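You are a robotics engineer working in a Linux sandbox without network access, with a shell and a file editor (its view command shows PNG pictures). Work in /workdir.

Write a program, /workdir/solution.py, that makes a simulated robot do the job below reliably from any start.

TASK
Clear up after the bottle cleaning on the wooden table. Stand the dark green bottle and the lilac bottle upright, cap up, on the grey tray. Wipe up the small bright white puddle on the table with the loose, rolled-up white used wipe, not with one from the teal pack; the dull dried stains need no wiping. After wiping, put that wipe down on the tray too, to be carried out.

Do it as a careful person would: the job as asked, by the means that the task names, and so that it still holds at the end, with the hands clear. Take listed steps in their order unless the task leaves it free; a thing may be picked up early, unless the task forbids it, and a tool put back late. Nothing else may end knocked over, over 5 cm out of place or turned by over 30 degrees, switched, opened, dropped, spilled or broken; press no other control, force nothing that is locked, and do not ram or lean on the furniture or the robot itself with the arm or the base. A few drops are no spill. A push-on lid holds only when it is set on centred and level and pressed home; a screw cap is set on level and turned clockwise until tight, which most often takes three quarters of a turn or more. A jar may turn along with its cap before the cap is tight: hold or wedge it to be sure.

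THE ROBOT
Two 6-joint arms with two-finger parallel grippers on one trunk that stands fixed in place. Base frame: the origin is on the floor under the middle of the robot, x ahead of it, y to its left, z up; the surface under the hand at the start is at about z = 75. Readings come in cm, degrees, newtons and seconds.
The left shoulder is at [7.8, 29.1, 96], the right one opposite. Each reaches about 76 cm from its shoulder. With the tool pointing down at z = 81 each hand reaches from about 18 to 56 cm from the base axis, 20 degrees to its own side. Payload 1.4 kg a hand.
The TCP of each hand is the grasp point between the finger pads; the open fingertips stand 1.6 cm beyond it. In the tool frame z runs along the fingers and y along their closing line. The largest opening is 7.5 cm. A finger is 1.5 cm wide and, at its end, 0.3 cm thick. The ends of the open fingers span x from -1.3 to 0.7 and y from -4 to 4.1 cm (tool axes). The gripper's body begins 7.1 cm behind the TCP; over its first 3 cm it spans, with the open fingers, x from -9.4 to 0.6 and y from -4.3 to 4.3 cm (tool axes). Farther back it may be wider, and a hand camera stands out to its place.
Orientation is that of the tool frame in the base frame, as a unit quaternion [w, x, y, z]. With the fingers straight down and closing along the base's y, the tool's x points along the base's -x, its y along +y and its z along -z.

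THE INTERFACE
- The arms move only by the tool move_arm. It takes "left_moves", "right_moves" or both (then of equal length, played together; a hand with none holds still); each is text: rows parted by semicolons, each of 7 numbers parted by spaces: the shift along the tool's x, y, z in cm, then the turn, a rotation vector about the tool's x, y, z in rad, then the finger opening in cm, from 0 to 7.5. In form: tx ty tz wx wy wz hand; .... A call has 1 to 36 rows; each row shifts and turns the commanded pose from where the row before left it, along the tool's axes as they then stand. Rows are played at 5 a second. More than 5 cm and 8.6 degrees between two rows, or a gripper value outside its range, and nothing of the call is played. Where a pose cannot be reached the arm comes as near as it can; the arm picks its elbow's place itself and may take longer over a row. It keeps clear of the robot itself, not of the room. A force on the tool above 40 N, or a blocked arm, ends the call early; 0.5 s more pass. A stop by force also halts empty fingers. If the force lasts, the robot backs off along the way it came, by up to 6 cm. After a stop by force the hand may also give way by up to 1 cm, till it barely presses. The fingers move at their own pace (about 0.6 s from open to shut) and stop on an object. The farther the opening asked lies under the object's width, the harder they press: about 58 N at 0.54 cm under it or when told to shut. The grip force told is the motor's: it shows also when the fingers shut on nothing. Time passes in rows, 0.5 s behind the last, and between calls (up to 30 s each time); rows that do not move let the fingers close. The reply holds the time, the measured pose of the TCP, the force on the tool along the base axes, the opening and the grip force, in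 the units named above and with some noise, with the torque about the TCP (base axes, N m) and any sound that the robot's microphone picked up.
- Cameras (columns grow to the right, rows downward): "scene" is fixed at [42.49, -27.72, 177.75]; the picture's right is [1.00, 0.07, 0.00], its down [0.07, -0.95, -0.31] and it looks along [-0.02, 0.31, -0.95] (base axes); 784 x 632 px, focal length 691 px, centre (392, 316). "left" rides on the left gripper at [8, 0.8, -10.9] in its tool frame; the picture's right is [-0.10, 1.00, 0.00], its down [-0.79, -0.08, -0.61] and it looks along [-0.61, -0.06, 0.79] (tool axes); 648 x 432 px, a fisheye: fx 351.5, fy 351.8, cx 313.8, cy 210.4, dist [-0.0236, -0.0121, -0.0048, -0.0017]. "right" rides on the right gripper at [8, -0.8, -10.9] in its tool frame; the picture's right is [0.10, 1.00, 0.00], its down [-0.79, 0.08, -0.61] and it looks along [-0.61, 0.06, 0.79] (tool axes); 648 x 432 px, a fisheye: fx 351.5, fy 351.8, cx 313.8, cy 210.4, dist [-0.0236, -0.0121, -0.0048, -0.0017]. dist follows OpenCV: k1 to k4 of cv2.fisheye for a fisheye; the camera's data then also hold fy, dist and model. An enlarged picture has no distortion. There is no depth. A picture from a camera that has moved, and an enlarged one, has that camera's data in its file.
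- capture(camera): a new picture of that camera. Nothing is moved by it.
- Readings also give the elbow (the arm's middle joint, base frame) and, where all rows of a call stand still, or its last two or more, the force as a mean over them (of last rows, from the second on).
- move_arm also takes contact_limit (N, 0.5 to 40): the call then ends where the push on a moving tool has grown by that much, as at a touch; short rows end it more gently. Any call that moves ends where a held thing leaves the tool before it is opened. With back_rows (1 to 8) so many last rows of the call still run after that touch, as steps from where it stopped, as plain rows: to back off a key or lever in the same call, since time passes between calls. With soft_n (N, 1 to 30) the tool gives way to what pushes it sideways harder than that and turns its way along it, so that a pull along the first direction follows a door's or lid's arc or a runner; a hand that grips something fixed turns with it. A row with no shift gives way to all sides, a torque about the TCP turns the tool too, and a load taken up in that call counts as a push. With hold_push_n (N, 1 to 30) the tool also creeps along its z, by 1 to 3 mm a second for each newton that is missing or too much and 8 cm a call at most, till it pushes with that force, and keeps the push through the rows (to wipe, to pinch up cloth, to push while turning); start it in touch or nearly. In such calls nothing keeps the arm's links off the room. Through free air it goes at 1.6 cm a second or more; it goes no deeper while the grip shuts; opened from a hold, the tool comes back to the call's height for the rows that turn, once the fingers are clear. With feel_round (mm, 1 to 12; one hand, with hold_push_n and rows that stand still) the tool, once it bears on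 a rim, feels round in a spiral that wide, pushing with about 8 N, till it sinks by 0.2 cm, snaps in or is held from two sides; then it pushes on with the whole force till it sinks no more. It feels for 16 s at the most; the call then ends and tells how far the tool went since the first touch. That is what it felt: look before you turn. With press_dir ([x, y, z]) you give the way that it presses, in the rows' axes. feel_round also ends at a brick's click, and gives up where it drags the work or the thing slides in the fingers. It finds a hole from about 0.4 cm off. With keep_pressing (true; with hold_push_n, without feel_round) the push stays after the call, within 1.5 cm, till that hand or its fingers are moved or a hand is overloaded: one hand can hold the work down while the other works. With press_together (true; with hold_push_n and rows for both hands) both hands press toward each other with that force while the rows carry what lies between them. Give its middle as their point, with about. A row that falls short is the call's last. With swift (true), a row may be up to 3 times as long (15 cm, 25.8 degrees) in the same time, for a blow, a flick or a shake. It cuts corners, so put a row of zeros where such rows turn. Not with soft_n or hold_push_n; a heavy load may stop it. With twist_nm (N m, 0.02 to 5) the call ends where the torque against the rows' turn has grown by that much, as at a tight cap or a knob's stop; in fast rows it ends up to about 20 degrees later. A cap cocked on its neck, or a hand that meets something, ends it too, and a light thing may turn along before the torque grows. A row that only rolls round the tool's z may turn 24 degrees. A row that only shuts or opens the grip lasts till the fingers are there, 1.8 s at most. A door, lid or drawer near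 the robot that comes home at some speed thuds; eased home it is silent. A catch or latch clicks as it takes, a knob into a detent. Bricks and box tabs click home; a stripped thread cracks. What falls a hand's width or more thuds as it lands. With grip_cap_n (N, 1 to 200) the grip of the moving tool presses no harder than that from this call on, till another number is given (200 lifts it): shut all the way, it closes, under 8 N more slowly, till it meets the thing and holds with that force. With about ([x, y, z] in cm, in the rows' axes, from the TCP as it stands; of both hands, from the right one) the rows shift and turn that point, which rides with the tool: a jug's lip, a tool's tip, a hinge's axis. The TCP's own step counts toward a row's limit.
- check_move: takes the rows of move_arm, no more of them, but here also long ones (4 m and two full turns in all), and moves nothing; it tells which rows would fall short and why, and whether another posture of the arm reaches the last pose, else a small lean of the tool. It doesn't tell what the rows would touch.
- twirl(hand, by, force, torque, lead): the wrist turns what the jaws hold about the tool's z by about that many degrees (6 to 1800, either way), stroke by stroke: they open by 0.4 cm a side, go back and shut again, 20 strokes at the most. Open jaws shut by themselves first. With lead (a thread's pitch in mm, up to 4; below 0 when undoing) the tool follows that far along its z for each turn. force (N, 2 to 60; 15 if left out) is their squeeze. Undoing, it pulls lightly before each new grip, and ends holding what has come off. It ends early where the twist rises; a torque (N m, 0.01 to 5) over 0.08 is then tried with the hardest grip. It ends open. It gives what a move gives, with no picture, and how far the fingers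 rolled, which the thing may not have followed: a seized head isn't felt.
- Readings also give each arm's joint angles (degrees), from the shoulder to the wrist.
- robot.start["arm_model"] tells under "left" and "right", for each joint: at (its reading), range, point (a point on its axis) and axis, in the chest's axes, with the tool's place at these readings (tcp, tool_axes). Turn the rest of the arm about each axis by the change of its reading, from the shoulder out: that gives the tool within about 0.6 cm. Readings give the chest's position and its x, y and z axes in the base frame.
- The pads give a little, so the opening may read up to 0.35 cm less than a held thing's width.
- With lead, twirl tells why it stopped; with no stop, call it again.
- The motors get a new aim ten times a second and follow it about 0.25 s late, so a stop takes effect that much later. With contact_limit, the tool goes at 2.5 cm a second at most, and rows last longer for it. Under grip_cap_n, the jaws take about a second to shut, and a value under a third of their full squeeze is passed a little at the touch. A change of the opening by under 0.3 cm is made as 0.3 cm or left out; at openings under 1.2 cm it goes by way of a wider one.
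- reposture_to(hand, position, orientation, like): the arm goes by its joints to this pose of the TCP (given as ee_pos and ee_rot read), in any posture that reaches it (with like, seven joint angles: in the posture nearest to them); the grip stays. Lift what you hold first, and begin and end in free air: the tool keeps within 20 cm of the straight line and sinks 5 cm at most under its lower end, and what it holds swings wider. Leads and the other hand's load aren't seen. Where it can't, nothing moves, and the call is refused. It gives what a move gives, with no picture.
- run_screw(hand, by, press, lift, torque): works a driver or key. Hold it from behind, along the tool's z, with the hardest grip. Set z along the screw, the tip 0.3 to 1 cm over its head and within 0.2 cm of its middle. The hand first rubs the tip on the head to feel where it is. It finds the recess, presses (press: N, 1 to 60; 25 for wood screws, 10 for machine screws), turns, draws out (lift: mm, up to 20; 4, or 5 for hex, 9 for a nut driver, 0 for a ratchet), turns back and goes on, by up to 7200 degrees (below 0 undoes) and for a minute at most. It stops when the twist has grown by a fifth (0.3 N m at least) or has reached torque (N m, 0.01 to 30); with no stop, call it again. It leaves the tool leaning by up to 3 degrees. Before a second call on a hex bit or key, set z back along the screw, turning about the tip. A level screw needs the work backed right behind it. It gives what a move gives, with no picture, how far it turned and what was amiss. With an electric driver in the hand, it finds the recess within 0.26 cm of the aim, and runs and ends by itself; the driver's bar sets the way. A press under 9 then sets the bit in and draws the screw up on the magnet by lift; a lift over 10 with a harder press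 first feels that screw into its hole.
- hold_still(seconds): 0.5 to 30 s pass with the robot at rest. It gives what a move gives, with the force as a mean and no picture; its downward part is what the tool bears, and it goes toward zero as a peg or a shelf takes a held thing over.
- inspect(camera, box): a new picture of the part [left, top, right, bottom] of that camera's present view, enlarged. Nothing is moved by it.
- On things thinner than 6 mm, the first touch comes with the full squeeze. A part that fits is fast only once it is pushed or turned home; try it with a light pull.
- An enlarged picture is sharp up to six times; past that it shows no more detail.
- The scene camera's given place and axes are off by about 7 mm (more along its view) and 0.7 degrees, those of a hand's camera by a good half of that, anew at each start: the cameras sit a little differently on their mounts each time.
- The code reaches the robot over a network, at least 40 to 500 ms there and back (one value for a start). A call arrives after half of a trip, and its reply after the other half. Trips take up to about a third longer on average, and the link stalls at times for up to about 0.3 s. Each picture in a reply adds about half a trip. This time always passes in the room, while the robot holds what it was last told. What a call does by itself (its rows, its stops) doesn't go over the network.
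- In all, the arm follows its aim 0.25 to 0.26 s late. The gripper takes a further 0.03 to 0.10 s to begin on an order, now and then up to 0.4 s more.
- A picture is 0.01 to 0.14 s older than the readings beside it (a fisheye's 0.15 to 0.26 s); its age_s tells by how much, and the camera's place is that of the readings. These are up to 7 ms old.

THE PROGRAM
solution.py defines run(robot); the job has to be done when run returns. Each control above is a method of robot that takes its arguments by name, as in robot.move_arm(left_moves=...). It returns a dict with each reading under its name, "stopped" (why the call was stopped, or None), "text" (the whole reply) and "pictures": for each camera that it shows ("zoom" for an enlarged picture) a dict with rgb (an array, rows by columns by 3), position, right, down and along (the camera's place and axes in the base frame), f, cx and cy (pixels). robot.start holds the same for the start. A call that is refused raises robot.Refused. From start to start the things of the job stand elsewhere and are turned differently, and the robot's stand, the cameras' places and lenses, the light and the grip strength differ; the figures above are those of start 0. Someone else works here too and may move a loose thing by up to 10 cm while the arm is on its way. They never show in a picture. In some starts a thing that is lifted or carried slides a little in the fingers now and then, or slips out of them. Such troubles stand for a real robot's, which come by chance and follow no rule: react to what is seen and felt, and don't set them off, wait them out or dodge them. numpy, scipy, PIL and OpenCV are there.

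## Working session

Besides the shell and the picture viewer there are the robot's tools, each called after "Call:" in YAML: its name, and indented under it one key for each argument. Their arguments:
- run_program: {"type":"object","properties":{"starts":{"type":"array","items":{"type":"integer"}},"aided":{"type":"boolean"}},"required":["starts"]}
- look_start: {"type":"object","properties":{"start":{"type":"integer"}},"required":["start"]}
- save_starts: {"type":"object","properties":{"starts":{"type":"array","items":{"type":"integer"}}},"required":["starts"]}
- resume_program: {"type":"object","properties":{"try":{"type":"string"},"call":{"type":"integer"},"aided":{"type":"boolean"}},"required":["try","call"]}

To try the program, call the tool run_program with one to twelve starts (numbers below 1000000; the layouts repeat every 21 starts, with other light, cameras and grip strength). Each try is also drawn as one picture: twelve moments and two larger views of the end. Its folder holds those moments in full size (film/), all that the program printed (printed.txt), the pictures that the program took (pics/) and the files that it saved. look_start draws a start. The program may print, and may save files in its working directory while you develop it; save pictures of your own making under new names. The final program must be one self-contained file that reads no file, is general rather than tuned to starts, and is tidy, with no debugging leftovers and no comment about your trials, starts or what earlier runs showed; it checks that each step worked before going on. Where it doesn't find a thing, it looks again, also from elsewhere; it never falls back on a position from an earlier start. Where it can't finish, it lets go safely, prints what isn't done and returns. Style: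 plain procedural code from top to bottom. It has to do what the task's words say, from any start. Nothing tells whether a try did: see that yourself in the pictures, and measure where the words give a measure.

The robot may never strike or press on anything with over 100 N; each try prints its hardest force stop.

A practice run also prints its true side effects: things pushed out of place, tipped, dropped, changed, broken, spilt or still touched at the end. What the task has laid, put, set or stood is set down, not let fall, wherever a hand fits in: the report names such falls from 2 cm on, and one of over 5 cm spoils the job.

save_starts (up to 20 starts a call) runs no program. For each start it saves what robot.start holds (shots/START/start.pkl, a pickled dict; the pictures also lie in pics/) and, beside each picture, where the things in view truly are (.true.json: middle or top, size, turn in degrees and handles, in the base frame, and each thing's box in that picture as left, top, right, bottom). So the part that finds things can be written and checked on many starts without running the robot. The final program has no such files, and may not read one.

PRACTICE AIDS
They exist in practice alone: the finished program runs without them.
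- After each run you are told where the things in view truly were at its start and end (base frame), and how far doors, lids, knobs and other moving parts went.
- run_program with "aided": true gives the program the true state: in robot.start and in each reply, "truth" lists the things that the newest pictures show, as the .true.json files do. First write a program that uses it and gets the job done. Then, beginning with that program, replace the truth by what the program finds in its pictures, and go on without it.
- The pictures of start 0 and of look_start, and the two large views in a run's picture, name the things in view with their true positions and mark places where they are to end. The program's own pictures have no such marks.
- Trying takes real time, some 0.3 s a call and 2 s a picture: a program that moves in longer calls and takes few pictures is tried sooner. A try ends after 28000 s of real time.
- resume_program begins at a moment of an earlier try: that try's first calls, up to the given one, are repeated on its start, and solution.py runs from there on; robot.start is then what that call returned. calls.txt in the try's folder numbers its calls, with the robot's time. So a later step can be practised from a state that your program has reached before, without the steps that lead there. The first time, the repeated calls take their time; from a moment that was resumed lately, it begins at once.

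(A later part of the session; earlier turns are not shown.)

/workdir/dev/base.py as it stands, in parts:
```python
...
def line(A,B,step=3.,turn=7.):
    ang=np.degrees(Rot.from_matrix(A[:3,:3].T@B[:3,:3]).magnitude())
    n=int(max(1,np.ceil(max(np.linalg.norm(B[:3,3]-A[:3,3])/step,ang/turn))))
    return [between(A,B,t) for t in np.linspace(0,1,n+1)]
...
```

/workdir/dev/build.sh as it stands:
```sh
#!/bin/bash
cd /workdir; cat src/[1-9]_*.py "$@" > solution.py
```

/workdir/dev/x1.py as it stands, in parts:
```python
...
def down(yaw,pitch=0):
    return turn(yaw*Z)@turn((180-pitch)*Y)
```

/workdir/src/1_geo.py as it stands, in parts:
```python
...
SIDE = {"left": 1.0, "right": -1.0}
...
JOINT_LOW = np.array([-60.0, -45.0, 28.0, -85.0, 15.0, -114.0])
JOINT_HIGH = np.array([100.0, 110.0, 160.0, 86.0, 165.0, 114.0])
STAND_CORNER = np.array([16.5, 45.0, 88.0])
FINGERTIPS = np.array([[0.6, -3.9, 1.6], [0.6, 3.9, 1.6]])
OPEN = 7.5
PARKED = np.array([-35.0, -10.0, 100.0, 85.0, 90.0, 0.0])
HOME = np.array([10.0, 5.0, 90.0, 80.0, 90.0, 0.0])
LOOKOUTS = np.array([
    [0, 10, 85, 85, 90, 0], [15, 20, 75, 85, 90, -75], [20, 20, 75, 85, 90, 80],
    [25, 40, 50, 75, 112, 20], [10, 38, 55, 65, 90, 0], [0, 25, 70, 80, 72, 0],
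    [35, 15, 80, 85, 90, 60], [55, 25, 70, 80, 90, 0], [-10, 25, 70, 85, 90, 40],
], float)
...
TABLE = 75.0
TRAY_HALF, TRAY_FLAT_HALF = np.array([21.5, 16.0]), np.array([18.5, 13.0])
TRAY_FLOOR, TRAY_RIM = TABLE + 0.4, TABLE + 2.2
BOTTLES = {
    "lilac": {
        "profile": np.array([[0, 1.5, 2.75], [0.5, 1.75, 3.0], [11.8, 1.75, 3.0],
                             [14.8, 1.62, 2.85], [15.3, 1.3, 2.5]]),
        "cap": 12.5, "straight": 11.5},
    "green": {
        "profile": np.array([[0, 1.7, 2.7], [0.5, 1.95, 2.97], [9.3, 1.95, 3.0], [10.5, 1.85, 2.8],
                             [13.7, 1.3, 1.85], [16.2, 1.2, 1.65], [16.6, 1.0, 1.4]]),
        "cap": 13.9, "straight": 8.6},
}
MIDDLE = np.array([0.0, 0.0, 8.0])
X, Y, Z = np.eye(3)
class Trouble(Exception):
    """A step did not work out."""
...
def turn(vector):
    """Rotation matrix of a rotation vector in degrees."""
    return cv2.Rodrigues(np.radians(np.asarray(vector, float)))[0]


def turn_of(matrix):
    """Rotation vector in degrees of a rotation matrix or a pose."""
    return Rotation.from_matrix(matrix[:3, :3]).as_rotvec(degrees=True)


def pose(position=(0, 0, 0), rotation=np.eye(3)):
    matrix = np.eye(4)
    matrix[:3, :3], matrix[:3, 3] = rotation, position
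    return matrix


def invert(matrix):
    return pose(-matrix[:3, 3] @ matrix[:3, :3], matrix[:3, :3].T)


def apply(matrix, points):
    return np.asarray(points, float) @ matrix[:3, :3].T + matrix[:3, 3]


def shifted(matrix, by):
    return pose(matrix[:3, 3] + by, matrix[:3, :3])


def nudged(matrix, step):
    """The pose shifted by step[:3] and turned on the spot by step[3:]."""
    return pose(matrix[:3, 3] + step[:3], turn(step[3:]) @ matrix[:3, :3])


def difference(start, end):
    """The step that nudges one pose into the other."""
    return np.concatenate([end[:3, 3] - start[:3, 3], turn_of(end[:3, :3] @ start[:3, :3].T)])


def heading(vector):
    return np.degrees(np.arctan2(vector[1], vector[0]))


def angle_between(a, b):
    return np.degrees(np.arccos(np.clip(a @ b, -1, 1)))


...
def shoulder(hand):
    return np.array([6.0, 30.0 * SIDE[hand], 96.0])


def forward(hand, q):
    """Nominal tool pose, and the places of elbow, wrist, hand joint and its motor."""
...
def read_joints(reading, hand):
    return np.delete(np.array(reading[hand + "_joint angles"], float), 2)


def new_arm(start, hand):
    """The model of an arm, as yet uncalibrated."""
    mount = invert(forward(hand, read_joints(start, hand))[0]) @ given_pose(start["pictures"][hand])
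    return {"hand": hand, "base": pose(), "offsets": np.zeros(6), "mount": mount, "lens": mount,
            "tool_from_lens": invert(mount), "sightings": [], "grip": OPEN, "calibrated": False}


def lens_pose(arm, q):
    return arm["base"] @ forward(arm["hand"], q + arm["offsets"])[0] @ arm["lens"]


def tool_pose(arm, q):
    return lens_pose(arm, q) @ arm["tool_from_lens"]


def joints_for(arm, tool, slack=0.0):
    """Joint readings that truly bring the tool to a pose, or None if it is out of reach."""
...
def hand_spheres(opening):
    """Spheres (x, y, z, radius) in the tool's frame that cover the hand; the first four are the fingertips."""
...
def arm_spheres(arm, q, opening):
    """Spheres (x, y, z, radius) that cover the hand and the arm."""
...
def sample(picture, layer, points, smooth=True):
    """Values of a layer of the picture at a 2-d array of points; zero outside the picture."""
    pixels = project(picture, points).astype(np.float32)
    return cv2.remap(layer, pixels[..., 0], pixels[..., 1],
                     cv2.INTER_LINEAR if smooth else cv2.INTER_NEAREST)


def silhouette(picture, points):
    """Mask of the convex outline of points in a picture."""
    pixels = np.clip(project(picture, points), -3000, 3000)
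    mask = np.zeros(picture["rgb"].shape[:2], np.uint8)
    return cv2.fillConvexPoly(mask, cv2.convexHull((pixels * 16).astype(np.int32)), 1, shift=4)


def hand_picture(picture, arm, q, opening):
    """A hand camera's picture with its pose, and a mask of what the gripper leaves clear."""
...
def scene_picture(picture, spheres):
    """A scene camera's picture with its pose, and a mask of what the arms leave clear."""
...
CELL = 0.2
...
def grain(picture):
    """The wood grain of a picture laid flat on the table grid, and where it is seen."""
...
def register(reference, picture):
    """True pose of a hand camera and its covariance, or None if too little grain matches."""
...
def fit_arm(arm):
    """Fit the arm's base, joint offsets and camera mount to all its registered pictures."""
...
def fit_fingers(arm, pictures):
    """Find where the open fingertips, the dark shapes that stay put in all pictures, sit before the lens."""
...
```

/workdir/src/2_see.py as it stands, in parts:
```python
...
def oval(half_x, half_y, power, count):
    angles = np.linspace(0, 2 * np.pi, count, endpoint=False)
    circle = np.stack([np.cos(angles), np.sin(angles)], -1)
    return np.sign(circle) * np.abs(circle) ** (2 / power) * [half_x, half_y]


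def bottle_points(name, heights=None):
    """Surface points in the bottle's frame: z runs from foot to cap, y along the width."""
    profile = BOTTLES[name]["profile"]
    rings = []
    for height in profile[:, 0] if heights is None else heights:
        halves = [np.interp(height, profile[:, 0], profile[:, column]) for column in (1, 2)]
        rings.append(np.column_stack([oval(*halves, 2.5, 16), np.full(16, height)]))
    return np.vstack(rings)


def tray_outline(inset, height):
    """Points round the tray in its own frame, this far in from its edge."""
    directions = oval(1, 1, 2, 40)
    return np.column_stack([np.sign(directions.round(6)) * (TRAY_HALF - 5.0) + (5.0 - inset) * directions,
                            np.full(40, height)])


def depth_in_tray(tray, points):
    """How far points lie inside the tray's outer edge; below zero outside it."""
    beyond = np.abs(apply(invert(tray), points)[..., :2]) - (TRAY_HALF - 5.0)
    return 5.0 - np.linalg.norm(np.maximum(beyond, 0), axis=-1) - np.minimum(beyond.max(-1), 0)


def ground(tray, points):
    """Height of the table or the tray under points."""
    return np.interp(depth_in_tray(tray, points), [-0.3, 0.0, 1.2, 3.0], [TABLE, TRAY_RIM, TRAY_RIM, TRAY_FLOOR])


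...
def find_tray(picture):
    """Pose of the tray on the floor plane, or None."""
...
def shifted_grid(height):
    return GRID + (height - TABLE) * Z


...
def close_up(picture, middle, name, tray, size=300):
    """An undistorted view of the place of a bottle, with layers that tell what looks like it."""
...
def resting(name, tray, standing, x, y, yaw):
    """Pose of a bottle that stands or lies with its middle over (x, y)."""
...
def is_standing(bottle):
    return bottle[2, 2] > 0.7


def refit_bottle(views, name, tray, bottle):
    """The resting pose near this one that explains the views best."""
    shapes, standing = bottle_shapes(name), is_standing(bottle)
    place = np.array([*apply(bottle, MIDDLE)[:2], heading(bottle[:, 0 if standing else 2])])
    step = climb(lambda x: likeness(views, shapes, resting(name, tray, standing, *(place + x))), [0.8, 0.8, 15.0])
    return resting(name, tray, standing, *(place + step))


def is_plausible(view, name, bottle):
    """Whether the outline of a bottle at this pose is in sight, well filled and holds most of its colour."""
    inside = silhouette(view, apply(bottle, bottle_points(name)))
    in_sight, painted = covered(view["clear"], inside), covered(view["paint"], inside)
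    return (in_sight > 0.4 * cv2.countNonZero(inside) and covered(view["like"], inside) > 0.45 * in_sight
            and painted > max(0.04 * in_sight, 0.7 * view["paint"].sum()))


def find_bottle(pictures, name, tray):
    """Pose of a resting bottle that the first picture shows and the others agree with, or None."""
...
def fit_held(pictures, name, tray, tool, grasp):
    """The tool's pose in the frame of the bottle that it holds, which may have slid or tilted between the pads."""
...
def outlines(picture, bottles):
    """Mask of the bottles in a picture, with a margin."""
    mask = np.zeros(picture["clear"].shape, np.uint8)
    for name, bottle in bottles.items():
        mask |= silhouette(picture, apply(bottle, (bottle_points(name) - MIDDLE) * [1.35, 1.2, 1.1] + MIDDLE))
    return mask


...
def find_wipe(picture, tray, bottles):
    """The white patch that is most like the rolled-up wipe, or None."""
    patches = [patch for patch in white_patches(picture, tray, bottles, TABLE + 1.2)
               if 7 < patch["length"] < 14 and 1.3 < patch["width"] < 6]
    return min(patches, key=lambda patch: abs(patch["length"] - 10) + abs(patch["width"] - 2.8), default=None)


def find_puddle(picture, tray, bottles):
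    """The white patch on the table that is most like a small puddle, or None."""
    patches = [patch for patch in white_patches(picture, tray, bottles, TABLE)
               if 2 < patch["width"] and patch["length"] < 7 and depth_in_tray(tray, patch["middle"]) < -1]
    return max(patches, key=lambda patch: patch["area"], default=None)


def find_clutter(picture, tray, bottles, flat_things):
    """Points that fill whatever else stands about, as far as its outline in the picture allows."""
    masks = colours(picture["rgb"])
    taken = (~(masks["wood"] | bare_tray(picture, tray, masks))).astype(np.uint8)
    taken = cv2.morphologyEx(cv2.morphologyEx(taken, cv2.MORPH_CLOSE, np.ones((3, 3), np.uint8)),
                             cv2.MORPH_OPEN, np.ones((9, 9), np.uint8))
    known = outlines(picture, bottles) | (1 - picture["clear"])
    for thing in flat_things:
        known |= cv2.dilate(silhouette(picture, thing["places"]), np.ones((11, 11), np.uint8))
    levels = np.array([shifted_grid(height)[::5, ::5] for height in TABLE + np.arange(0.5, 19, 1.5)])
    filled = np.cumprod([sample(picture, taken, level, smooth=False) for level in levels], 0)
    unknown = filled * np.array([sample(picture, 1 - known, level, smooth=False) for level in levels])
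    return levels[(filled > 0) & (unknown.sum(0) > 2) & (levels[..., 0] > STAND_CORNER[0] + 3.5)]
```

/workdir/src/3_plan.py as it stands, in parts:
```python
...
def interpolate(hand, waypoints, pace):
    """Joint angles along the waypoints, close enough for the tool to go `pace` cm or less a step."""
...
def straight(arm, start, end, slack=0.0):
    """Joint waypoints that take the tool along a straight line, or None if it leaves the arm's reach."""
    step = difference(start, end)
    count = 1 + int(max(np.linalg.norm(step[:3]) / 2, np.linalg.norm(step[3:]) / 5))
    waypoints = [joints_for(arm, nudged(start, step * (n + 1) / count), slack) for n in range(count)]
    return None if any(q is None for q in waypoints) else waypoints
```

```bash
cd /workdir && python3 - <<'EOF'
g=open('src/1_geo.py').read()
g=g.replace('''np.array([[0, 1.5, 2.75], [0.5, 1.75, 3.0], [11.8, 1.75, 3.0],
                             [14.8, 1.62, 2.85], [15.3, 1.3, 2.5]]),''','''np.array([[0, 1.55, 2.75], [0.5, 1.85, 3.12], [6.0, 1.85, 3.12], [12.0, 1.8, 3.0],
                             [14.85, 1.75, 2.82], [15.5, 1.55, 2.65]]),''')
g=g.replace('''np.array([[0, 1.7, 2.7], [0.5, 1.95, 2.97], [9.3, 1.95, 3.0], [10.5, 1.85, 2.8],
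                             [13.7, 1.3, 1.85], [16.2, 1.2, 1.65], [16.6, 1.0, 1.4]]),''','''np.array([[0, 1.7, 2.55], [0.5, 1.9, 2.88], [9.3, 2.0, 3.02], [10.5, 1.85, 2.8],
                             [13.7, 1.3, 1.85], [16.3, 1.1, 1.5], [16.65, 1.05, 1.35]]),''')
g=g.replace('"cap": 12.5, "straight": 11.5','"cap": 12.5, "holds": (8.0, 10.0, 11.0)').replace('"cap": 13.9, "straight": 8.6','"cap": 13.9, "holds": (7.5, 9.0)')
open('src/1_geo.py','w').write(g)
s=open('src/2_see.py').read()
s=s.replace('oval(*halves, 2.5, 16), np.full(16, height)','oval(*halves, 2.65, 24), np.full(24, height)')
open('src/2_see.py','w').write(s)
EOF
dev/build.sh; python3 dev/t11.py lilac | head -5; python3 dev/t8.py | cut -c1-62
```

```text
0 3 -0.6 -0.6 [0, 3, -3]
1 5 6.4 -0.5 [7, 1, 2, -3, 1]
7 6 2.7 1.3 [2, 2, 4, 1, 1, 5]
12 4 -2.9 -1.7 [-2, 0, -4, 0]
13 5 -2.7 -1.7 [-3, 0, 0, -1, 0]
 0  | green L76 [-0.7 -0.4] -0 | lilac S [-0.7 -0.9] -1 | wipe
 1  | green L76 [-0.5  0.2] -0 | lilac S [-0.5  0.2] 6 | wipe 
 2  | green L76 [-0.5  0.8] -0 | lilac S [-0.6  0.8] 1 | wipe 
 3  | green L76 [-0.2  0.1] 0 | lilac S [-0.4  0.1] -2 | wipe 
 4  | green L75 [-0.4  0.7] -1 | lilac S [-0.4  0.6] -1 | wipe
 5  | green L75 [-0.7 -1. ] -1 | lilac S [-0.5 -1.1] 5 | wipe 
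 6  | green L74 [0.  0.1] -2 | lilac S [ 0.7 -0.3] -6 | wipe [
 7  | green L77 [-0.2  0.2] 1 lilac NONE | wipe NONE | pud [34
 8  | green L76 [-0.1  0. ] 0 lilac NONE | wipe NONE | pud [35
 9  | green L76 [-0.9  1.4] 0 | lilac S [-0.9  1.1] -2 | wipe 
10  | green L75 [0.6 1. ] -1 | lilac S [0.8 0.9] 0 | wipe NONE
11  | green L75 [-1.2 -0.1] -1 | lilac S [-1.2  0. ] -1 | wipe
12  | green L75 [0.1 0.7] -1 | lilac S [0.2 0.6] -2 | wipe [31
13  | green L75 [-0.3  2.2] -1 | lilac S [0.  2.5] -3 | wipe [
14  | green L76 [-0.8  0.4] -0 | lilac S [-0.9  0.3] 1 | wipe 
15  | green L76 [-1.6  0.9] -0 | lilac S [-1.6  0.8] 1 | wipe 
16  | green L121 [1.9 0.2] 1 lilac NONE | wipe [24.1 22.5] 10.
17  | green L76 [-0.   0.4] -0 | lilac S [-0.1  0.2] -1 | wipe
18  | green L76 [-1. -0.] -0 | lilac S [-1.  -0.4] 2 | wipe [3
19  | green L76 [ 1.5 -0.1] -0 | lilac S [ 1.4 -0.3] 2 | wipe 
20  | green L75 [-1.   0.7] -1 | lilac S [-0.9  1. ] 1 | wipe 
```

```bash
cd /workdir && python3 - <<'EOF'
s=open('src/3_plan.py').read()
s+='''

def obstacles(world, without=None):
    """Search tree of the points of all things but one."""
    level = shifted_grid(TRAY_RIM)[::5, ::5]
    clouds = [world["clutter"], level[np.abs(depth_in_tray(world["tray"], level) - 0.6) < 0.8]]
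    for name, bottle in world["bottles"].items():
        if name != without:
            clouds.append(apply(bottle, bottle_points(name, np.linspace(0, BOTTLES[name]["profile"][-1, 0], 12))))
    if world["wipe"] and without != "wipe":
        clouds.append(world["wipe"]["places"] + 0.8 * Z)
    return cKDTree(np.vstack(clouds))


def bottle_load(name, grasp):
    """Spheres in the tool's frame that cover a held bottle."""
    points = apply(invert(grasp), bottle_points(name, np.linspace(0, BOTTLES[name]["profile"][-1, 0], 7))[::2])
    return np.column_stack([points, np.zeros(len(points))])


def wipe_load(tool):
    """Spheres in the tool's frame that cover the wipe, picked up with the tool at this pose."""
    along = np.cross(tool[:3, 1], Z)
    points = np.outer(np.linspace(-4.5, 4.5, 5), along / np.linalg.norm(along)) - 0.6 * Z
    return np.column_stack([points @ tool[:3, :3], np.full(5, 1.4)])


def room(arm, things, q, opening, load=NO_LOAD):
    """The gap from the arm and its load to the nearest thing, and that down to the table."""
    spheres = np.vstack([arm_spheres(arm, q, opening),
                         np.column_stack([apply(tool_pose(arm, q), load[:, :3]), load[:, 3]])])
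    centres, radii = spheres[:, :3], spheres[:, 3]
    to_stand = np.linalg.norm(np.maximum(np.abs(apply(invert(arm["base"]), centres)) - STAND_CORNER, 0), axis=1)
    to_things = things.query(centres, distance_upper_bound=12)[0]
    return (np.minimum(to_things, to_stand) - radii).min(), (centres[:, 2] - radii).min() - TABLE


def strain(q):
    """Cost of a posture, which grows toward the ends of the joints' ranges."""
    return np.sum((2 * (q - JOINT_LOW) / (JOINT_HIGH - JOINT_LOW) - 1) ** 4)


def crowding(arm, things, stations, opening, least, load=NO_LOAD):
    """Cost of the tightest gap at these tool poses; infinite if it is too small or one is out of reach."""
    gap = 6.0
    for tool in stations:
        q = joints_for(arm, tool)
        if q is None:
            return np.inf
        gap = min(gap, room(arm, things, q, opening, load)[0])
        if gap < least:
            return np.inf
    return (6 - gap) ** 2 / 8


def cheapest(candidates, further_cost):
    """(total cost, choice) for the best of the (cost, choice) pairs once a further cost is added."""
    best = (np.inf, None)
    for cost, choice in sorted(candidates, key=lambda candidate: candidate[0]):
        if cost >= best[0]:
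            break
        best = min(best, (cost + further_cost(choice), choice), key=lambda candidate: candidate[0])
    return best


def backed(tool, distance=APPROACH):
    return tool @ pose(-distance * Z)


def lifted(arm, tool, height=4.5):
    """The pose above this one and a little nearer to the shoulder."""
    inward = (shoulder(arm["hand"]) - tool[:3, 3]) * [1, 1, 0]
    return shifted(tool, height * (Z + 0.15 * inward / np.linalg.norm(inward)))


def tip_height(tool, opening):
    """Height of the lowest point of the fingers."""
    fingers = hand_spheres(opening)[:22]
    return (apply(tool, fingers[:, :3])[:, 2] - fingers[:, 3]).min()


def route(arm, things, start, end, opening, load):
    """Joint waypoints for the lowest way between two postures that keeps clear of everything, or None."""
    def raised(q, angle):
        return np.clip(q + angle * np.array([0, -1.0, 0, 0.5, 0, 0]), JOINT_LOW - 2, JOINT_HIGH + 2)

    def tightest(qs):
        return min(min(gap, height + 0.5) for gap, height in (room(arm, things, q, opening, load) for q in qs))

    wanted = min(3.0, tightest([start, end]) - 0.5)
    angles = sorted(itertools.product((0, 6, 13, 22, 34), repeat=2), key=sum)
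    ways = [[start, raised(start, first), raised(end, last), end] for first, last in angles]
    ways += [[*way[:2], np.r_[(start[0] + end[0]) / 2, HOME[1:5], (start[5] + end[5]) / 2], *way[2:]] for way in ways]
    best, best_gap = None, min(0.8, wanted - 0.5)
    for way in ways:
        gap = tightest(interpolate(arm["hand"], way, 2.0))
        if gap > wanted:
            return way[1:]
        if gap > best_gap:
            best, best_gap = way[1:], gap
    return best


def lookout(arm, target, aside):
    """A high posture in which the hand camera sees a place, swung aside by so many degrees."""
    swing = -SIDE[arm["hand"]] * heading(target - shoulder(arm["hand"])) + aside

    def cost(q):
        seen = apply(invert(lens_pose(arm, q)), target)
        return abs(heading([seen[2], -seen[1]]) - 15) / 8 + abs(np.linalg.norm(seen) - 32) / 6

    postures = [np.array([np.clip(swing, JOINT_LOW[0], JOINT_HIGH[0]), *angles, 90.0, 0.0])
                for angles in itertools.product(range(-12, 49, 12), range(45, 106, 15), range(-5, 86, 10))]
    return min((q for q in postures if tip_height(tool_pose(arm, q), OPEN) > TABLE + 23), key=cost)


def tray_spots(tray, inset):
    """Places on the tray's floor, at least this far in from its edge."""
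    xs, ys = (np.linspace(inset - half, half - inset, 1 + int((half - inset) / 1.3)) for half in TRAY_HALF)
    return apply(tray, [(x, y, TRAY_FLOOR) for x in xs for y in ys])


def plan_standing(arm, world, name, grasp, least):
    """(cost, tool pose) for standing a bottle on the tray. The corner nearest the arm is left to the wipe."""
    things, load = obstacles(world, name), bottle_load(name, grasp)
    spots = tray_spots(world["tray"], 7.5)
    corner = spots[np.linalg.norm(spots - shoulder(arm["hand"]), axis=1).argmin()]
    others = [bottle[:3, 3] for other, bottle in world["bottles"].items() if other != name]
    costs = (0.3 * np.maximum(9.5 - depth_in_tray(world["tray"], spots), 0)
             + 0.3 * np.maximum(15 - np.linalg.norm(spots - corner, axis=1), 0)
             + sum(0.4 * np.maximum(13 - np.linalg.norm(spots - other, axis=1), 0) for other in others))
    candidates = []
    for yaw in range(0, 360, 15):
        upright = pose(rotation=turn(yaw * Z)) @ grasp
        for spot, cost in zip(spots, costs):
            q = joints_for(arm, shifted(upright, spot))
            if q is not None:
                candidates.append((cost + strain(q), shifted(upright, spot)))

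    def tightness(tool):
        hand = hand_spheres(OPEN)[4:]
        if (apply(tool, hand[:, :3])[:, 2] - hand[:, 3]).min() < TRAY_FLOOR + 1.5:
            return np.inf
        return (crowding(arm, things, [tool, lifted(arm, tool), shifted(tool, -2 * Z)], OPEN, least / 2, load) / 2
                + crowding(arm, things, [tool, backed(tool, APPROACH / 2), backed(tool)], OPEN, least))

    return cheapest(candidates, tightness)


def grasp_pose(world, bottle, grasp):
    """Where the tool goes for a grasp; round a lying bottle the fingertips go right down."""
    tool = bottle @ grasp
    if is_standing(bottle):
        return tool
    floor = min(ground(world["tray"], tool[:3, 3]), TRAY_FLOOR)
    return shifted(tool, (max(floor + 0.2, apply(bottle, MIDDLE)[2] - 2.0) - tip_height(tool, OPEN)) * Z)


def plan_bottle_grasp(arm, world, name, least):
    """The tool's pose in the bottle's frame for a grasp across its width that can also stand it up, or None."""
    bottle, things = world["bottles"][name], obstacles(world, name)
    surface = bottle_points(name, np.linspace(0, BOTTLES[name]["profile"][-1, 0], 12))
    leans = (-45, -30, -15, 0, 15, 25, 35, 45, 55, 65) if is_standing(bottle) else (-75, -65, 57, 63, 70, 78)
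    options = []
    for spin, lean, hold in itertools.product((0, 180), leans, BOTTLES[name]["holds"]):
        candidates = []
        for roll in (0,) if is_standing(bottle) else range(-15, 16, 3):
            grasp = pose(hold * Z, turn((spin + roll) * Z) @ turn((180 - lean) * Y))
            tool = grasp_pose(world, bottle, grasp)
            in_hand = apply(invert(tool) @ bottle, surface)
            under_palm = in_hand[(in_hand[:, 0] > -10.5) & (in_hand[:, 0] < 1.5), 2]
            q = joints_for(arm, tool)
            if q is not None and tool[2, 2] < -0.3 and under_palm.min() > -5.0:
                candidates.append((strain(q) + (roll / 8) ** 2 + 0.2 * abs(hold - 8), grasp))

        def tightness(grasp):
            tool = grasp_pose(world, bottle, grasp)
            stations = [tool, backed(tool, APPROACH / 2), backed(tool), lifted(arm, tool)]
            return crowding(arm, things, stations, OPEN, least)

        options.append(cheapest(candidates, tightness))
    return cheapest(options, lambda grasp: plan_standing(
        arm, world, name, invert(bottle) @ grasp_pose(world, bottle, grasp), least)[0])[1]


def wipe_grasp_pose(world, wipe, grasp):
    """Where the tool goes to pinch the wipe, with the fingertips a little above what it lies on."""
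    tool = pose(wipe["middle"], turn(wipe["yaw"] * Z)) @ grasp
    floor = ground(world["tray"], wipe["middle"])
    return shifted(tool, (floor + TIP_LIFT - tip_height(tool, WIPE_OPENING)) * Z)


def plan_wipe_grasp(arm, world):
    """The tool's pose in the wipe's frame for a pinch across the roll, or None."""
    things = obstacles(world, "wipe")
    candidates = []
    for spin, skew, pitch, roll, along in itertools.product(
            (0, 180), (0, -15, 15, -30, 30), (0, -12, 12, -25, 25, 38), (0, -12, 12), (0, -1.5, 1.5)):
        grasp = pose(along * X, turn((spin + skew) * Z) @ turn(roll * X) @ turn((180 - pitch) * Y))
        q = joints_for(arm, wipe_grasp_pose(world, world["wipe"], grasp))
        if q is not None:
            candidates.append((strain(q) + abs(skew) / 15 + abs(pitch) / 12 + abs(roll) / 5 + abs(along) / 2, grasp))

    def tightness(grasp):
        tool = wipe_grasp_pose(world, world["wipe"], grasp)
        return crowding(arm, things, [tool, backed(tool), lifted(arm, tool)], WIPE_OPENING, 0.6)

    return cheapest(candidates, tightness)[1]


def plan_wiping(arm, world, held, middle):
    """The tool's pose for wiping round a place, tilted as it was when it pinched the wipe, or None."""
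    things = obstacles(world, "wipe")
    candidates = []
    for yaw in range(0, 360, 15):
        tool = pose([*middle[:2], 0], turn(yaw * Z) @ held[:3, :3])
        tool = shifted(tool, (TABLE + TIP_LIFT - tip_height(tool, 0.5)) * Z)
        q = joints_for(arm, tool)
        if q is not None:
            candidates.append((strain(q), tool))
    return cheapest(candidates, lambda tool: crowding(
        arm, things, strokes(tool, 0.75), 0.5, -1.0, arm["load"]))[1]


def strokes(tool, size):
    """Tool poses at the ends of side-to-side strokes in several lanes."""
    along = np.cross(tool[:3, 1], Z)
    along /= np.linalg.norm(along)
    corners = [(0, 1), (0, -1), (1, -1), (1, 1), (-1, 1), (-1, -1), (0, -1), (0, 1)]
    return [shifted(tool, size * (1.6 * lane * along + 5.5 * end * np.cross(Z, along))) for lane, end in corners]


def plan_laying(arm, world, held):
    """The tool's pose for laying the wipe on the tray, or None."""
    things = obstacles(world, "wipe")
    along = np.cross(held[:3, 1], Z)
    along /= np.linalg.norm(along)
    spots = tray_spots(world["tray"], 6.5)
    candidates = []
    for yaw, roll in itertools.product(range(0, 360, 20), (0, -15, 15, -30, 30, -42, 42)):
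        turned = pose(rotation=turn(yaw * Z) @ turn(roll * along) @ held[:3, :3])
        turned = shifted(turned, (TIP_LIFT - tip_height(turned, 0.5)) * Z)
        ends = np.outer([-5.5, 5.5], turn(yaw * Z) @ along)
        depths = depth_in_tray(world["tray"], spots[:, None] + ends).min(1)
        for spot, depth in zip(spots[depths > 4], depths[depths > 4]):
            q = joints_for(arm, shifted(turned, spot))
            if q is not None:
                candidates.append((strain(q) + (roll / 22) ** 2 + 0.4 * max(7 - depth, 0), shifted(turned, spot)))
    return cheapest(candidates, lambda tool: crowding(
        arm, things, [tool, lifted(arm, tool), backed(tool, 7), shifted(tool, -Z)], WIPE_OPENING, 1.0))[1]
'''
open('src/3_plan.py','w').write(s)
g=open('src/1_geo.py').read()
g=g.replace('OPEN = 7.5\n','OPEN, WIPE_OPENING = 7.5, 5.0\nAPPROACH, TIP_LIFT = 11.0, 0.7\nBOTTLE_GRIP, WIPE_GRIP, WIPING_PUSH = 25.0, 30.0, 3.0\nNO_LOAD = np.zeros((0, 4))\n')
g=g.replace('"grip": OPEN, "calibrated": False}','"grip": OPEN, "load": NO_LOAD}')
open('src/1_geo.py','w').write(g)
s=open('src/2_see.py').read()
s=s.replace('''def find_clutter''','''def find_smears(picture, tray, bottles, middle):
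    """Places round the puddle where the wood looks whitened, or None if the picture doesn't show the spot."""
    offsets = np.arange(-9, 9, CELL)
    area = np.dstack([*np.meshgrid(middle[0] + offsets, middle[1] + offsets), np.full((len(offsets),) * 2, TABLE)])
    hidden = outlines(picture, bottles) | silhouette(picture, apply(tray, np.vstack(
        [tray_outline(-1.2, TABLE), tray_outline(-1.2, TRAY_RIM)])))
    visible = sample(picture, picture["clear"] * (1 - hidden), area, smooth=False) > 0
    distances = np.linalg.norm(area - middle, axis=-1)
    if visible[distances < 5].mean() < 0.95:
        return None
    rgb = cv2.GaussianBlur(sample(picture, picture["rgb"].astype(np.float32), area), (0, 0), 1.0)
    whiteness = rgb[..., 2] / (rgb[..., 0] + 12)
    smeared = visible & (distances < 8.5) & (whiteness > np.median(whiteness[visible]) + 0.11)
    return area[cv2.morphologyEx(smeared.astype(np.uint8), cv2.MORPH_OPEN, np.ones((2, 2), np.uint8)) > 0]


def find_clutter''')
open('src/2_see.py','w').write(s)
EOF
cat > src/4_act.py <<'EOF'

# ------------------------------------------------------------------ motion

def command(job, control, **arguments):
    """Call a control of the robot and keep its readings."""
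    job["reading"] = {**job["reading"], **getattr(job["robot"], control)(**arguments)}
    return job["reading"]


def joints_now(job, arm):
    return read_joints(job["reading"], arm["hand"])


def tool_now(job, arm):
    return tool_pose(arm, joints_now(job, arm))


def opening_now(job, arm):
    return job["reading"][arm["hand"] + "_gripper_width"]


def play(job, arm, waypoints, pace, **options):
    """Move through joint waypoints at so many cm a row. Returns why it stopped early, or None."""
    hand = arm["hand"]
    poses = [forward(hand, q)[0] for q in interpolate(hand, [joints_now(job, arm), *waypoints], pace)]
    rows = []
    for before, after in zip(poses, poses[1:]):
        step = invert(before) @ after
        rows.append(" ".join(f"{value:.4f}" for value in (*step[:3, 3], *np.radians(turn_of(step)), arm["grip"])))
    for first in range(0, len(rows), 36):
        reply = command(job, "move_arm", **{hand + "_moves": ";".join(rows[first:first + 36])}, **options)
        if len(arm["load"]) and opening_now(job, arm) < arm["least_width"]:
            arm["load"] = NO_LOAD
            raise Trouble("what the hand held has slipped out")
        if reply["stopped"]:
            return reply["stopped"]
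    return None


def slide(job, arm, goal, pace=1.5, **options):
    """Move the tool along a straight line. Returns why it stopped early, or None."""
    waypoints = straight(arm, tool_now(job, arm), goal, slack=2.0)
    if waypoints is None:
        raise Trouble("a move is out of reach")
    return play(job, arm, waypoints, pace, **options)


def settle(job, arm, goal, tolerance=0.15):
    """Take out what the soft joints leave between the tool and its goal."""
    for _ in range(6):
        error = difference(tool_now(job, arm), goal)
        if np.linalg.norm(error[:3]) < tolerance and np.linalg.norm(error[3:]) < 8 * tolerance:
            break
        slide(job, arm, nudged(tool_now(job, arm), 0.8 * error))


def creep(job, arm, start, end):
    """Follow a straight line closely, in short legs that each make up for the error of the last."""
    step = difference(start, end)
    legs = 1 + int(np.linalg.norm(step[:3]) / 2.5)
    for leg in range(1, legs + 1):
        goal = nudged(start, step * leg / legs)
        slide(job, arm, goal, 1.0, contact_limit=15)
        if np.linalg.norm(difference(tool_now(job, arm), goal)[:3]) > 1.8:
            raise Trouble("the hand is held back")
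        settle(job, arm, goal, 0.4)


def touch_down(job, arm, deepest):
    """Lower the tool until it comes to rest on something, by this much at most."""
    start = tool_now(job, arm)
    for _ in range(10):
        height = tool_now(job, arm)[2, 3]
        if height < start[2, 3] - deepest:
            break
        stopped = slide(job, arm, shifted(start, (height - start[2, 3] - 1.5) * Z), 0.3, contact_limit=4)
        if stopped and height - tool_now(job, arm)[2, 3] < 0.15:
            return
    raise Trouble("nothing was felt under the hand")


def travel(job, arm, things, goal):
    """Go to a posture by a way that keeps clear of the things."""
    for _ in range(2):
        way = route(arm, things, joints_now(job, arm), goal, opening_now(job, arm), arm["load"])
        if way is None:
            raise Trouble("there is no free way")
        if not play(job, arm, way, 2.5 if len(arm["load"]) else 3.5):
            return
    raise Trouble("the arm is stopped on its way")


def travel_to(job, arm, things, tool):
    q = joints_for(arm, tool, slack=1.0)
    if q is None:
        raise Trouble("a place is out of reach")
    travel(job, arm, things, q)
    settle(job, arm, tool, 0.3)


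def set_grip(job, arm, opening, force=200):
    arm["grip"] = opening
    rows = ";".join([f"0 0 0 0 0 0 {opening:.2f}"] * 3)
    command(job, "move_arm", **{arm["hand"] + "_moves": rows}, grip_cap_n=force)


def release(job, arm, opening):
    """Open the fingers, at first only a little so that the thing finds its footing between them."""
    arm["load"] = NO_LOAD
    set_grip(job, arm, min(opening_now(job, arm) + 0.6, opening))
    set_grip(job, arm, opening)


def let_go(job, arm):
    """After a trouble: put down what the hand still holds, open it and draw it back."""
    try:
        if len(arm["load"]):
            touch_down(job, arm, tool_now(job, arm)[2, 3] - TABLE)
    except Trouble as trouble:
        print("While putting down:", trouble)
    release(job, arm, OPEN)
    tool = tool_now(job, arm)
    if tip_height(tool, OPEN) < TABLE + 19:
        for goal in (backed(tool), lifted(arm, tool, 10.0), backed(tool, 5.0)):
            if straight(arm, tool, goal, slack=2.0):
                slide(job, arm, goal, 1.0)
                break


# ----------------------------------------------------------------- looking

def look(job, arm):
    """A picture of the hand camera at rest."""
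    command(job, "hold_still", seconds=0.5)
    picture = job["robot"].capture(camera=arm["hand"])["pictures"][arm["hand"]]
    return hand_picture(picture, arm, joints_now(job, arm), opening_now(job, arm))


def look_from_above(job):
    spheres = np.vstack([arm_spheres(arm, joints_now(job, arm), opening_now(job, arm)) for arm in job["arms"].values()])
    return scene_picture(job["robot"].capture(camera="scene")["pictures"]["scene"], spheres)


def calibrate(job, arm):
    """Park the arms, then look at the wood from several postures and fit the working arm to what it sees."""
    for each in job["arms"].values():
        play(job, each, [PARKED], 4.0)
    reference = grain(look_from_above(job))
    pictures = []
    for q in LOOKOUTS:
        play(job, arm, [q], 4.0)
        pictures.append(look(job, arm))
        found = register(reference, pictures[-1])
        if found:
            arm["sightings"].append((joints_now(job, arm), *found))
            fit_arm(arm)
        if len(arm["sightings"]) >= 7:
            break
    play(job, arm, [PARKED], 4.0)
    if len(arm["sightings"]) < 3:
        raise Trouble("the hand camera can't be matched with the scene camera")
    fit_fingers(arm, pictures)


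def search(job, arm, world, find, first_places=()):
    """Look for a thing from above, then with the hand camera from several sides. Returns it, or None."""
    found = find(world["scene"])
    places = [*first_places, *SEARCH_PLACES]
    for place, aside in zip(places, itertools.cycle((12, -12))):
        if found is not None:
            break
        travel(job, arm, obstacles(world), lookout(arm, place, aside))
        found = find(look(job, arm))
    return found


def survey(job, arm):
    """Find everything afresh, with the arm out of the picture."""
    last = job.get("world")
    if last:
        travel(job, arm, obstacles(last), PARKED)
    scene = look_from_above(job)
    tray = find_tray(scene)
    if tray is None:
        play(job, arm, [HOME, lookout(arm, SEARCH_PLACES[-1], 0)], 3.5)
        tray = find_tray(look(job, arm))
        play(job, arm, [HOME, PARKED], 3.5)
    if tray is None:
        raise Trouble("the tray is not found")
    world = {"scene": scene, "tray": tray, "bottles": {}, "wipe": None, "clutter": find_clutter(scene, tray, {}, [])}
    for name in BOTTLES:
        def find(picture):
            return find_bottle([picture] if picture is scene else [picture, scene], name, tray)

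        seen_last = [apply(last["bottles"][name], MIDDLE)] * 2 if last and name in last["bottles"] else []
        bottle = search(job, arm, world, find, seen_last)
        if bottle is not None:
            world["bottles"][name] = bottle
    world["wipe"] = find_wipe(scene, tray, world["bottles"])
    flat_things = [thing for thing in (world["wipe"], find_puddle(scene, tray, world["bottles"])) if thing]
    world["clutter"] = find_clutter(scene, tray, world["bottles"], flat_things)
    job["world"] = world
    return world


def check_tray(job, world):
    """Follow the tray if it has been moved since the survey; tells whether it has."""
    tray = find_tray(look_from_above(job))
    if tray is None or np.abs(depth_in_tray(tray, apply(world["tray"], tray_outline(0, 0)))).max() < 2.5:
        return False
    world["tray"] = tray
    return True


# ----------------------------------------------------------------- bottles

def is_on_tray(world, name):
    bottle = world["bottles"].get(name)
    return bottle is not None and is_standing(bottle) and depth_in_tray(world["tray"], bottle[:3, 3]) > 4.5


def pick_bottle(job, arm, world, name, grasp):
    """Grasp and lift a bottle. Returns the tool's pose in the bottle's frame."""
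    bottle = world["bottles"][name]
    travel_to(job, arm, obstacles(world), backed(grasp_pose(world, bottle, grasp)))
    views = [close_up(picture, apply(bottle, MIDDLE), name, world["tray"]) for picture in (look(job, arm), world["scene"])]
    seen = refit_bottle(views[:1], name, world["tray"], bottle)
    if not is_plausible(views[0], name, seen) or np.linalg.norm(apply(seen, MIDDLE) - apply(bottle, MIDDLE)) > 2.0:
        raise Trouble(f"the {name} bottle is no longer where it was")
    bottle = world["bottles"][name] = refit_bottle(views, name, world["tray"], seen)
    tool = grasp_pose(world, bottle, grasp)
    settle(job, arm, backed(tool), 0.3)
    if is_standing(bottle):
        creep(job, arm, backed(tool), tool)
        settle(job, arm, tool)
    else:
        creep(job, arm, backed(tool), shifted(tool, 1.0 * Z))
        touch_down(job, arm, 3.0)
        if tool_now(job, arm)[2, 3] > tool[2, 3] + 1.0:
            raise Trouble(f"a finger has come down on the {name} bottle")
    held = invert(bottle) @ tool_now(job, arm)
    set_grip(job, arm, 0.0, BOTTLE_GRIP)
    if not 4.8 < opening_now(job, arm) < 6.7:
        raise Trouble(f"the {name} bottle is not well between the fingers")
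    grasp = pose([held[0, 3], 0.0, held[2, 3]], held[:3, :3])
    arm["load"], arm["least_width"] = bottle_load(name, grasp), 2.5
    del world["bottles"][name]
    slide(job, arm, lifted(arm, tool_now(job, arm)), 1.0)
    return grasp


def stand_bottle(job, arm, world, name, grasp):
    """Carry the held bottle over the tray, see how it hangs in the hand, and stand it up."""
    tool = None
    for _ in range(4):
        if tool is None:
            tool = plan_standing(arm, world, name, grasp, 1.0)[1]
            if tool is None:
                raise Trouble(f"there is no place for the {name} bottle on the tray")
            travel_to(job, arm, obstacles(world), lifted(arm, tool))
        pictures = [look(job, arm), look_from_above(job)]
        before, grasp = grasp, fit_held(pictures, name, world["tray"], tool_now(job, arm), grasp)
        arm["load"] = bottle_load(name, grasp)
        bottle = tool @ invert(before)
        tool = bottle @ grasp
        if has_moved(world, pictures[1]) or joints_for(arm, tool) is None:
            tool = None
            continue
        settle(job, arm, shifted(tool, 2.0 * Z), 0.4)
        break
    else:
        raise Trouble(f"the {name} bottle can't be brought over its place")
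    touch_down(job, arm, 5.0)
    world["bottles"][name] = bottle
    release(job, arm, OPEN)
    creep(job, arm, tool_now(job, arm), backed(tool_now(job, arm)))


def move_a_bottle(job, arm, world, names):
    """Stand one of these bottles on the tray: the first that the hand can get at with room to spare."""
    for least, name in itertools.product((2.5, 1.2, 0.3), names):
        grasp = plan_bottle_grasp(arm, world, name, least)
        if grasp is not None:
            job["tries"][name] += 1
            stand_bottle(job, arm, world, name, pick_bottle(job, arm, world, name, grasp))
            return
    for name in names:
        job["tries"][name] += 1
    raise Trouble("no grasp is found for the " + " or ".join(names) + " bottle")


# -------------------------------------------------------------------- wipe

def pick_wipe(job, arm, world):
    """Pinch the wipe across its roll and lift it. Returns the tool's pose at the pinch."""
    grasp = plan_wipe_grasp(arm, world)
    if grasp is None:
        raise Trouble("no grasp is found for the wipe")
    planned = world["wipe"]
    travel_to(job, arm, obstacles(world), backed(wipe_grasp_pose(world, planned, grasp)))
    wipe = find_wipe(look(job, arm), world["tray"], world["bottles"])
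    if wipe is None or np.linalg.norm(wipe["middle"] - planned["middle"]) > 2.0:
        raise Trouble("the wipe is no longer where it was")
    wipe["yaw"] = planned["yaw"] + (wipe["yaw"] - planned["yaw"] + 90) % 180 - 90
    tool = wipe_grasp_pose(world, wipe, grasp)
    set_grip(job, arm, WIPE_OPENING)
    creep(job, arm, backed(tool), shifted(tool, 0.5 * Z))
    touch_down(job, arm, 3.0)
    settle(job, arm, shifted(tool_now(job, arm), TIP_LIFT * Z))
    set_grip(job, arm, 0.0, WIPE_GRIP)
    if opening_now(job, arm) < 0.2:
        raise Trouble("the wipe is not between the fingers")
    held = tool_now(job, arm)
    arm["load"], arm["least_width"], world["wipe"] = wipe_load(held), 0.15, None
    slide(job, arm, lifted(arm, held), 1.0)
    return held


def rub(job, arm, world, held, middle, rounds):
    """Wipe to and fro over a place with a light push."""
    things = obstacles(world)
    tool = plan_wiping(arm, world, held, middle)
    if tool is None:
        raise Trouble("the puddle is out of reach")
    corners = []
    for choices in zip(*(strokes(tool, size) for size in (1.0, 0.85, 0.7, 0.5))):
        free = [corner for corner in choices if crowding(arm, things, [corner], 0.5, 0.3, arm["load"]) < np.inf]
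        corners.append(free[0] if free else choices[-1])
    travel_to(job, arm, things, lifted(arm, corners[0]))
    slide(job, arm, corners[0], 1.0)
    for _ in range(rounds):
        level = (tool_now(job, arm)[2, 3] - tool[2, 3]) * Z
        legs = [straight(arm, shifted(a, level), shifted(b, level), 2.0) for a, b in zip(corners, corners[1:])]
        if None in legs:
            raise Trouble("a stroke is out of reach")
        play(job, arm, sum(legs, []), 1.3, hold_push_n=WIPING_PUSH, press_dir=(-tool[2, :3]).round(3).tolist())
        slide(job, arm, shifted(corners[0], 1.5 * Z), 1.0)
        slide(job, arm, corners[0], 1.0)
    slide(job, arm, lifted(arm, tool_now(job, arm), 7.0))


def wipe_puddle(job, arm, world, held):
    """Wipe until the wood round the puddle looks clean."""
    middle, rounds = job["puddle"], 4
    for _ in range(5):
        rub(job, arm, world, held, middle, rounds)
        travel(job, arm, obstacles(world), PARKED)
        world["scene"] = look_from_above(job)
        smears = search(job, arm, world, lambda picture: find_smears(
            picture, world["tray"], world["bottles"], job["puddle"]), [job["puddle"]] * 2)
        if smears is None:
            raise Trouble("the wiped place can't be seen")
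        if len(smears) * CELL ** 2 < 0.15:
            job["wiped"] = True
            return
        middle, rounds = smears[np.linalg.norm(smears - smears.mean(0), axis=1).argmin()], 2
    raise Trouble("smears of the puddle remain")


def lay_wipe(job, arm, world, held):
    tool = plan_laying(arm, world, held)
    if tool is None:
        raise Trouble("there is no place for the wipe on the tray")
    travel_to(job, arm, obstacles(world), lifted(arm, tool))
    if has_moved(world, look_from_above(job)):
        return lay_wipe(job, arm, world, held)
    slide(job, arm, shifted(tool, 1.0 * Z), 1.0)
    touch_down(job, arm, 3.5)
    release(job, arm, WIPE_OPENING)
    slide(job, arm, backed(tool_now(job, arm), 7.0), 0.8)
    set_grip(job, arm, OPEN)


def use_wipe(job, arm, world):
    """Wipe up the puddle, unless that is done, and lay the wipe on the tray."""
    job["tries"]["wipe"] += 1
    if job["puddle"] is None:
        puddle = search(job, arm, world, lambda picture: find_puddle(picture, world["tray"], world["bottles"]))
        if puddle is None:
            raise Trouble("the puddle is not found")
        job["puddle"] = puddle["middle"]
    if world["wipe"] is None:
        raise Trouble("the wipe is not found")
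    held = pick_wipe(job, arm, world)
    if not job["wiped"]:
        wipe_puddle(job, arm, world, held)
    lay_wipe(job, arm, world, held)


# ----------------------------------------------------------------- the job

def work_on(job, arm):
    """Survey the table and do the next step that is open. Returns False once there is none left to try."""
    world = survey(job, arm)
    astray = [name for name in ("green", "lilac") if not is_on_tray(world, name)]
    job["open"] = [f"the {name} bottle does not stand on the tray" for name in astray] + job["open"][-2:]
    for name in astray:
        job["tries"][name] += 2 * (name not in world["bottles"])
    names = [name for name in astray if job["tries"][name] < TRIES]
    if names:
        if any(name in world["bottles"] for name in names):
            move_a_bottle(job, arm, world, [name for name in names if name in world["bottles"]])
        return True
    world["wipe"] = search(job, arm, world, lambda picture: find_wipe(picture, world["tray"], world["bottles"]))
    laid = world["wipe"] is not None and depth_in_tray(world["tray"], world["wipe"]["places"]).min() > 1.0
    if job["wiped"] and laid or job["tries"]["wipe"] >= TRIES:
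        return False
    use_wipe(job, arm, world)
    return True


def run(robot):
    job = {"robot": robot, "reading": dict(robot.start), "arms": {hand: new_arm(robot.start, hand) for hand in SIDE},
           "tries": {"green": 0, "lilac": 0, "wipe": 0}, "puddle": None, "wiped": False, "open": []}
    arm = job["arms"]["left"]
    calibrate(job, arm)
    for _ in range(3 * TRIES + 2):
        try:
            if not work_on(job, arm):
                break
        except (Trouble, robot.Refused) as trouble:
            print("Trouble:", trouble)
            let_go(job, arm)
EOF
python3 - <<'EOF'
s=open('/workdir/src/4_act.py').read()
i=s.index('def check_tray'); j=s.index('# ----------------------------------------------------------------- bottles')
s=s[:i]+'''def has_moved(world, picture):
    """Whether the tray has been moved since the survey; its new pose is then kept."""
    tray = find_tray(picture)
    if tray is None or np.abs(depth_in_tray(tray, apply(world["tray"], tray_outline(0, 0)))).max() < 2.5:
        return False
    world["tray"] = tray
    return True


'''+s[j:]
open('/workdir/src/4_act.py','w').write(s)
g=open('/workdir/src/1_geo.py').read()
g=g.replace('MIDDLE = np','SEARCH_PLACES = np.array([[40, 28, 80], [52, 35, 80], [32, 15, 77], [55, 12, 80], [35, -10, 80], [48, -12, 80]], float)\nTRIES = 6\nMIDDLE = np')
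open('/workdir/src/1_geo.py','w').write(g)
EOF
cat > dev/t12.py <<'EOF'
import sys,time,json,pickle; sys.path.insert(0,'.')
from solution import *
np.set_printoptions(suppress=True,precision=0,linewidth=200)
def world_of(s):
    st=pickle.load(open(f'shots/{s}/start.pkl','rb'))
    sph=np.vstack([arm_spheres(new_arm(st,h),read_joints(st,h),7.5) for h in SIDE])
    pic=scene_picture(st['pictures']['scene'],sph)
    T={}
    for c in ('left','right','scene'):
        T.update({t['name']:t for t in json.load(open(f'shots/{s}/pics/000_{c}.true.json'))['things']})
    t=T['bottle tray']; tray=pose([*t['centre'][:2],0],turn(t['yaw']*Z))
    g=T['dark green bottle']; l=T['lilac bottle']; w=T['used wet wipe']
    bottles={'green':resting('green',tray,False,*g['centre'][:2],g['yaw']-90),'lilac':resting('lilac',tray,True,*l['centre'][:2],l['yaw']-90)}
    yaw=g['yaw']-186; mid=np.array([*w['centre'][:2],76.2])
    wipe=dict(middle=mid,yaw=yaw,places=mid+np.array([[a,b,0] for a in range(-5,6) for b in (-1.3,0,1.3)])@turn(yaw*Z).T)
    C=find_clutter(pic,find_tray(pic),bottles,[]); 
    C=C[np.linalg.norm(C[:,:2],axis=1)>68]
    return new_arm(st,'left'),dict(tray=tray,bottles=bottles,wipe=wipe,clutter=C),mid+turn((yaw+20)*Z)@[3.5,-10.2,-1.2]
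def desc(G): return 'h%.1f lean%.0f'%(G[2,3],np.degrees(np.arctan2(-G[2,0],-G[2,2])))
def lift(way,q0,q1): return None if way is None else (len(way),int(q0[1]-way[0][1]),int(q1[1]-way[-2][1]))
if __name__=='__main__':
  for s in map(int,sys.argv[1:]) if len(sys.argv)>1 else range(21):
    arm,W,pud=world_of(s); names=['green','lilac']; t0=time.time(); print('--',s,W['tray'][:2,3])
    while names:
        for least,n in itertools.product((2.5,1.2,.3),names):
            G=plan_bottle_grasp(arm,W,n,least)
            if G is not None: break
        else: print('NO GRASP',names); break
        names.remove(n); B=W['bottles'][n]; T=grasp_pose(W,B,G); H=invert(B)@T
        c,P=plan_standing(arm,W,n,H,1.0); q0=joints_for(arm,lifted(arm,T)); q1=joints_for(arm,lifted(arm,P))
        qp=joints_for(arm,backed(T))
        r0=lift(route(arm,obstacles(W),PARKED,qp,7.5,NO_LOAD),PARKED,qp)
        r1=lift(route(arm,obstacles(W,n),q0,q1,6,bottle_load(n,H)),q0,q1)
        gap=room(arm,obstacles(W,n),joints_for(arm,T),7.5)[0]
        W['bottles'][n]=P@invert(H)
        print(' ',n,least,desc(G),'roll%.0f'%np.degrees(np.arcsin(T[2,1])),joints_for(arm,T),'gap%.1f'%gap,'->',W['bottles'][n][:2,3],joints_for(arm,P),'%.1f'%c,r0,r1)
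    G=plan_wipe_grasp(arm,W); T=wipe_grasp_pose(W,W['wipe'],G); arm['load']=wipe_load(T); P=plan_wiping(arm,W,T,pud); L=plan_laying(arm,W,T)
    print('  wipe',joints_for(arm,T),'tilt%.0f'%angle_between(T[:3,2],-Z),joints_for(arm,P),L[:2,3],joints_for(arm,L),'tilt%.0f'%angle_between(L[:3,2],-Z),'%.0fs'%(time.time()-t0))
EOF
dev/build.sh; python3 dev/t12.py
```

```text
-- 0 [ 45. -17.]
  lilac 2.5 h10.0 lean45 roll0 [  4.  17. 127.  -8.  88.  -2.] gap9.7 -> [ 47. -11.] [45. 46. 78. 11. 90.  0.] 0.0 (3, 0, 0) (3, 0, 6)
  green 2.5 h9.0 lean70 roll-9 [ 5. 70. 48. 57. 69. 81.] gap5.7 -> [ 40. -26.] [ 60.  55.  83. -28.  96.   2.] 1.3 (3, 0, 0) (3, 13, 34)
  wipe [ 21.  28. 121.  31.  90.   1.] tilt0 [31. 40. 99. 40. 90. 26.] [ 35. -14.] [ 63.  64.  56.  48.  98. -58.] tilt15 3s
-- 1 [42. -8.]
  green 2.5 h9.0 lean70 roll-9 [-0. 70. 47. 59. 68. 75.] gap5.7 -> [ 53. -15.] [ 45.  53.  88. -31.  95.   2.] 0.0 (3, 0, 0) (3, 13, 0)
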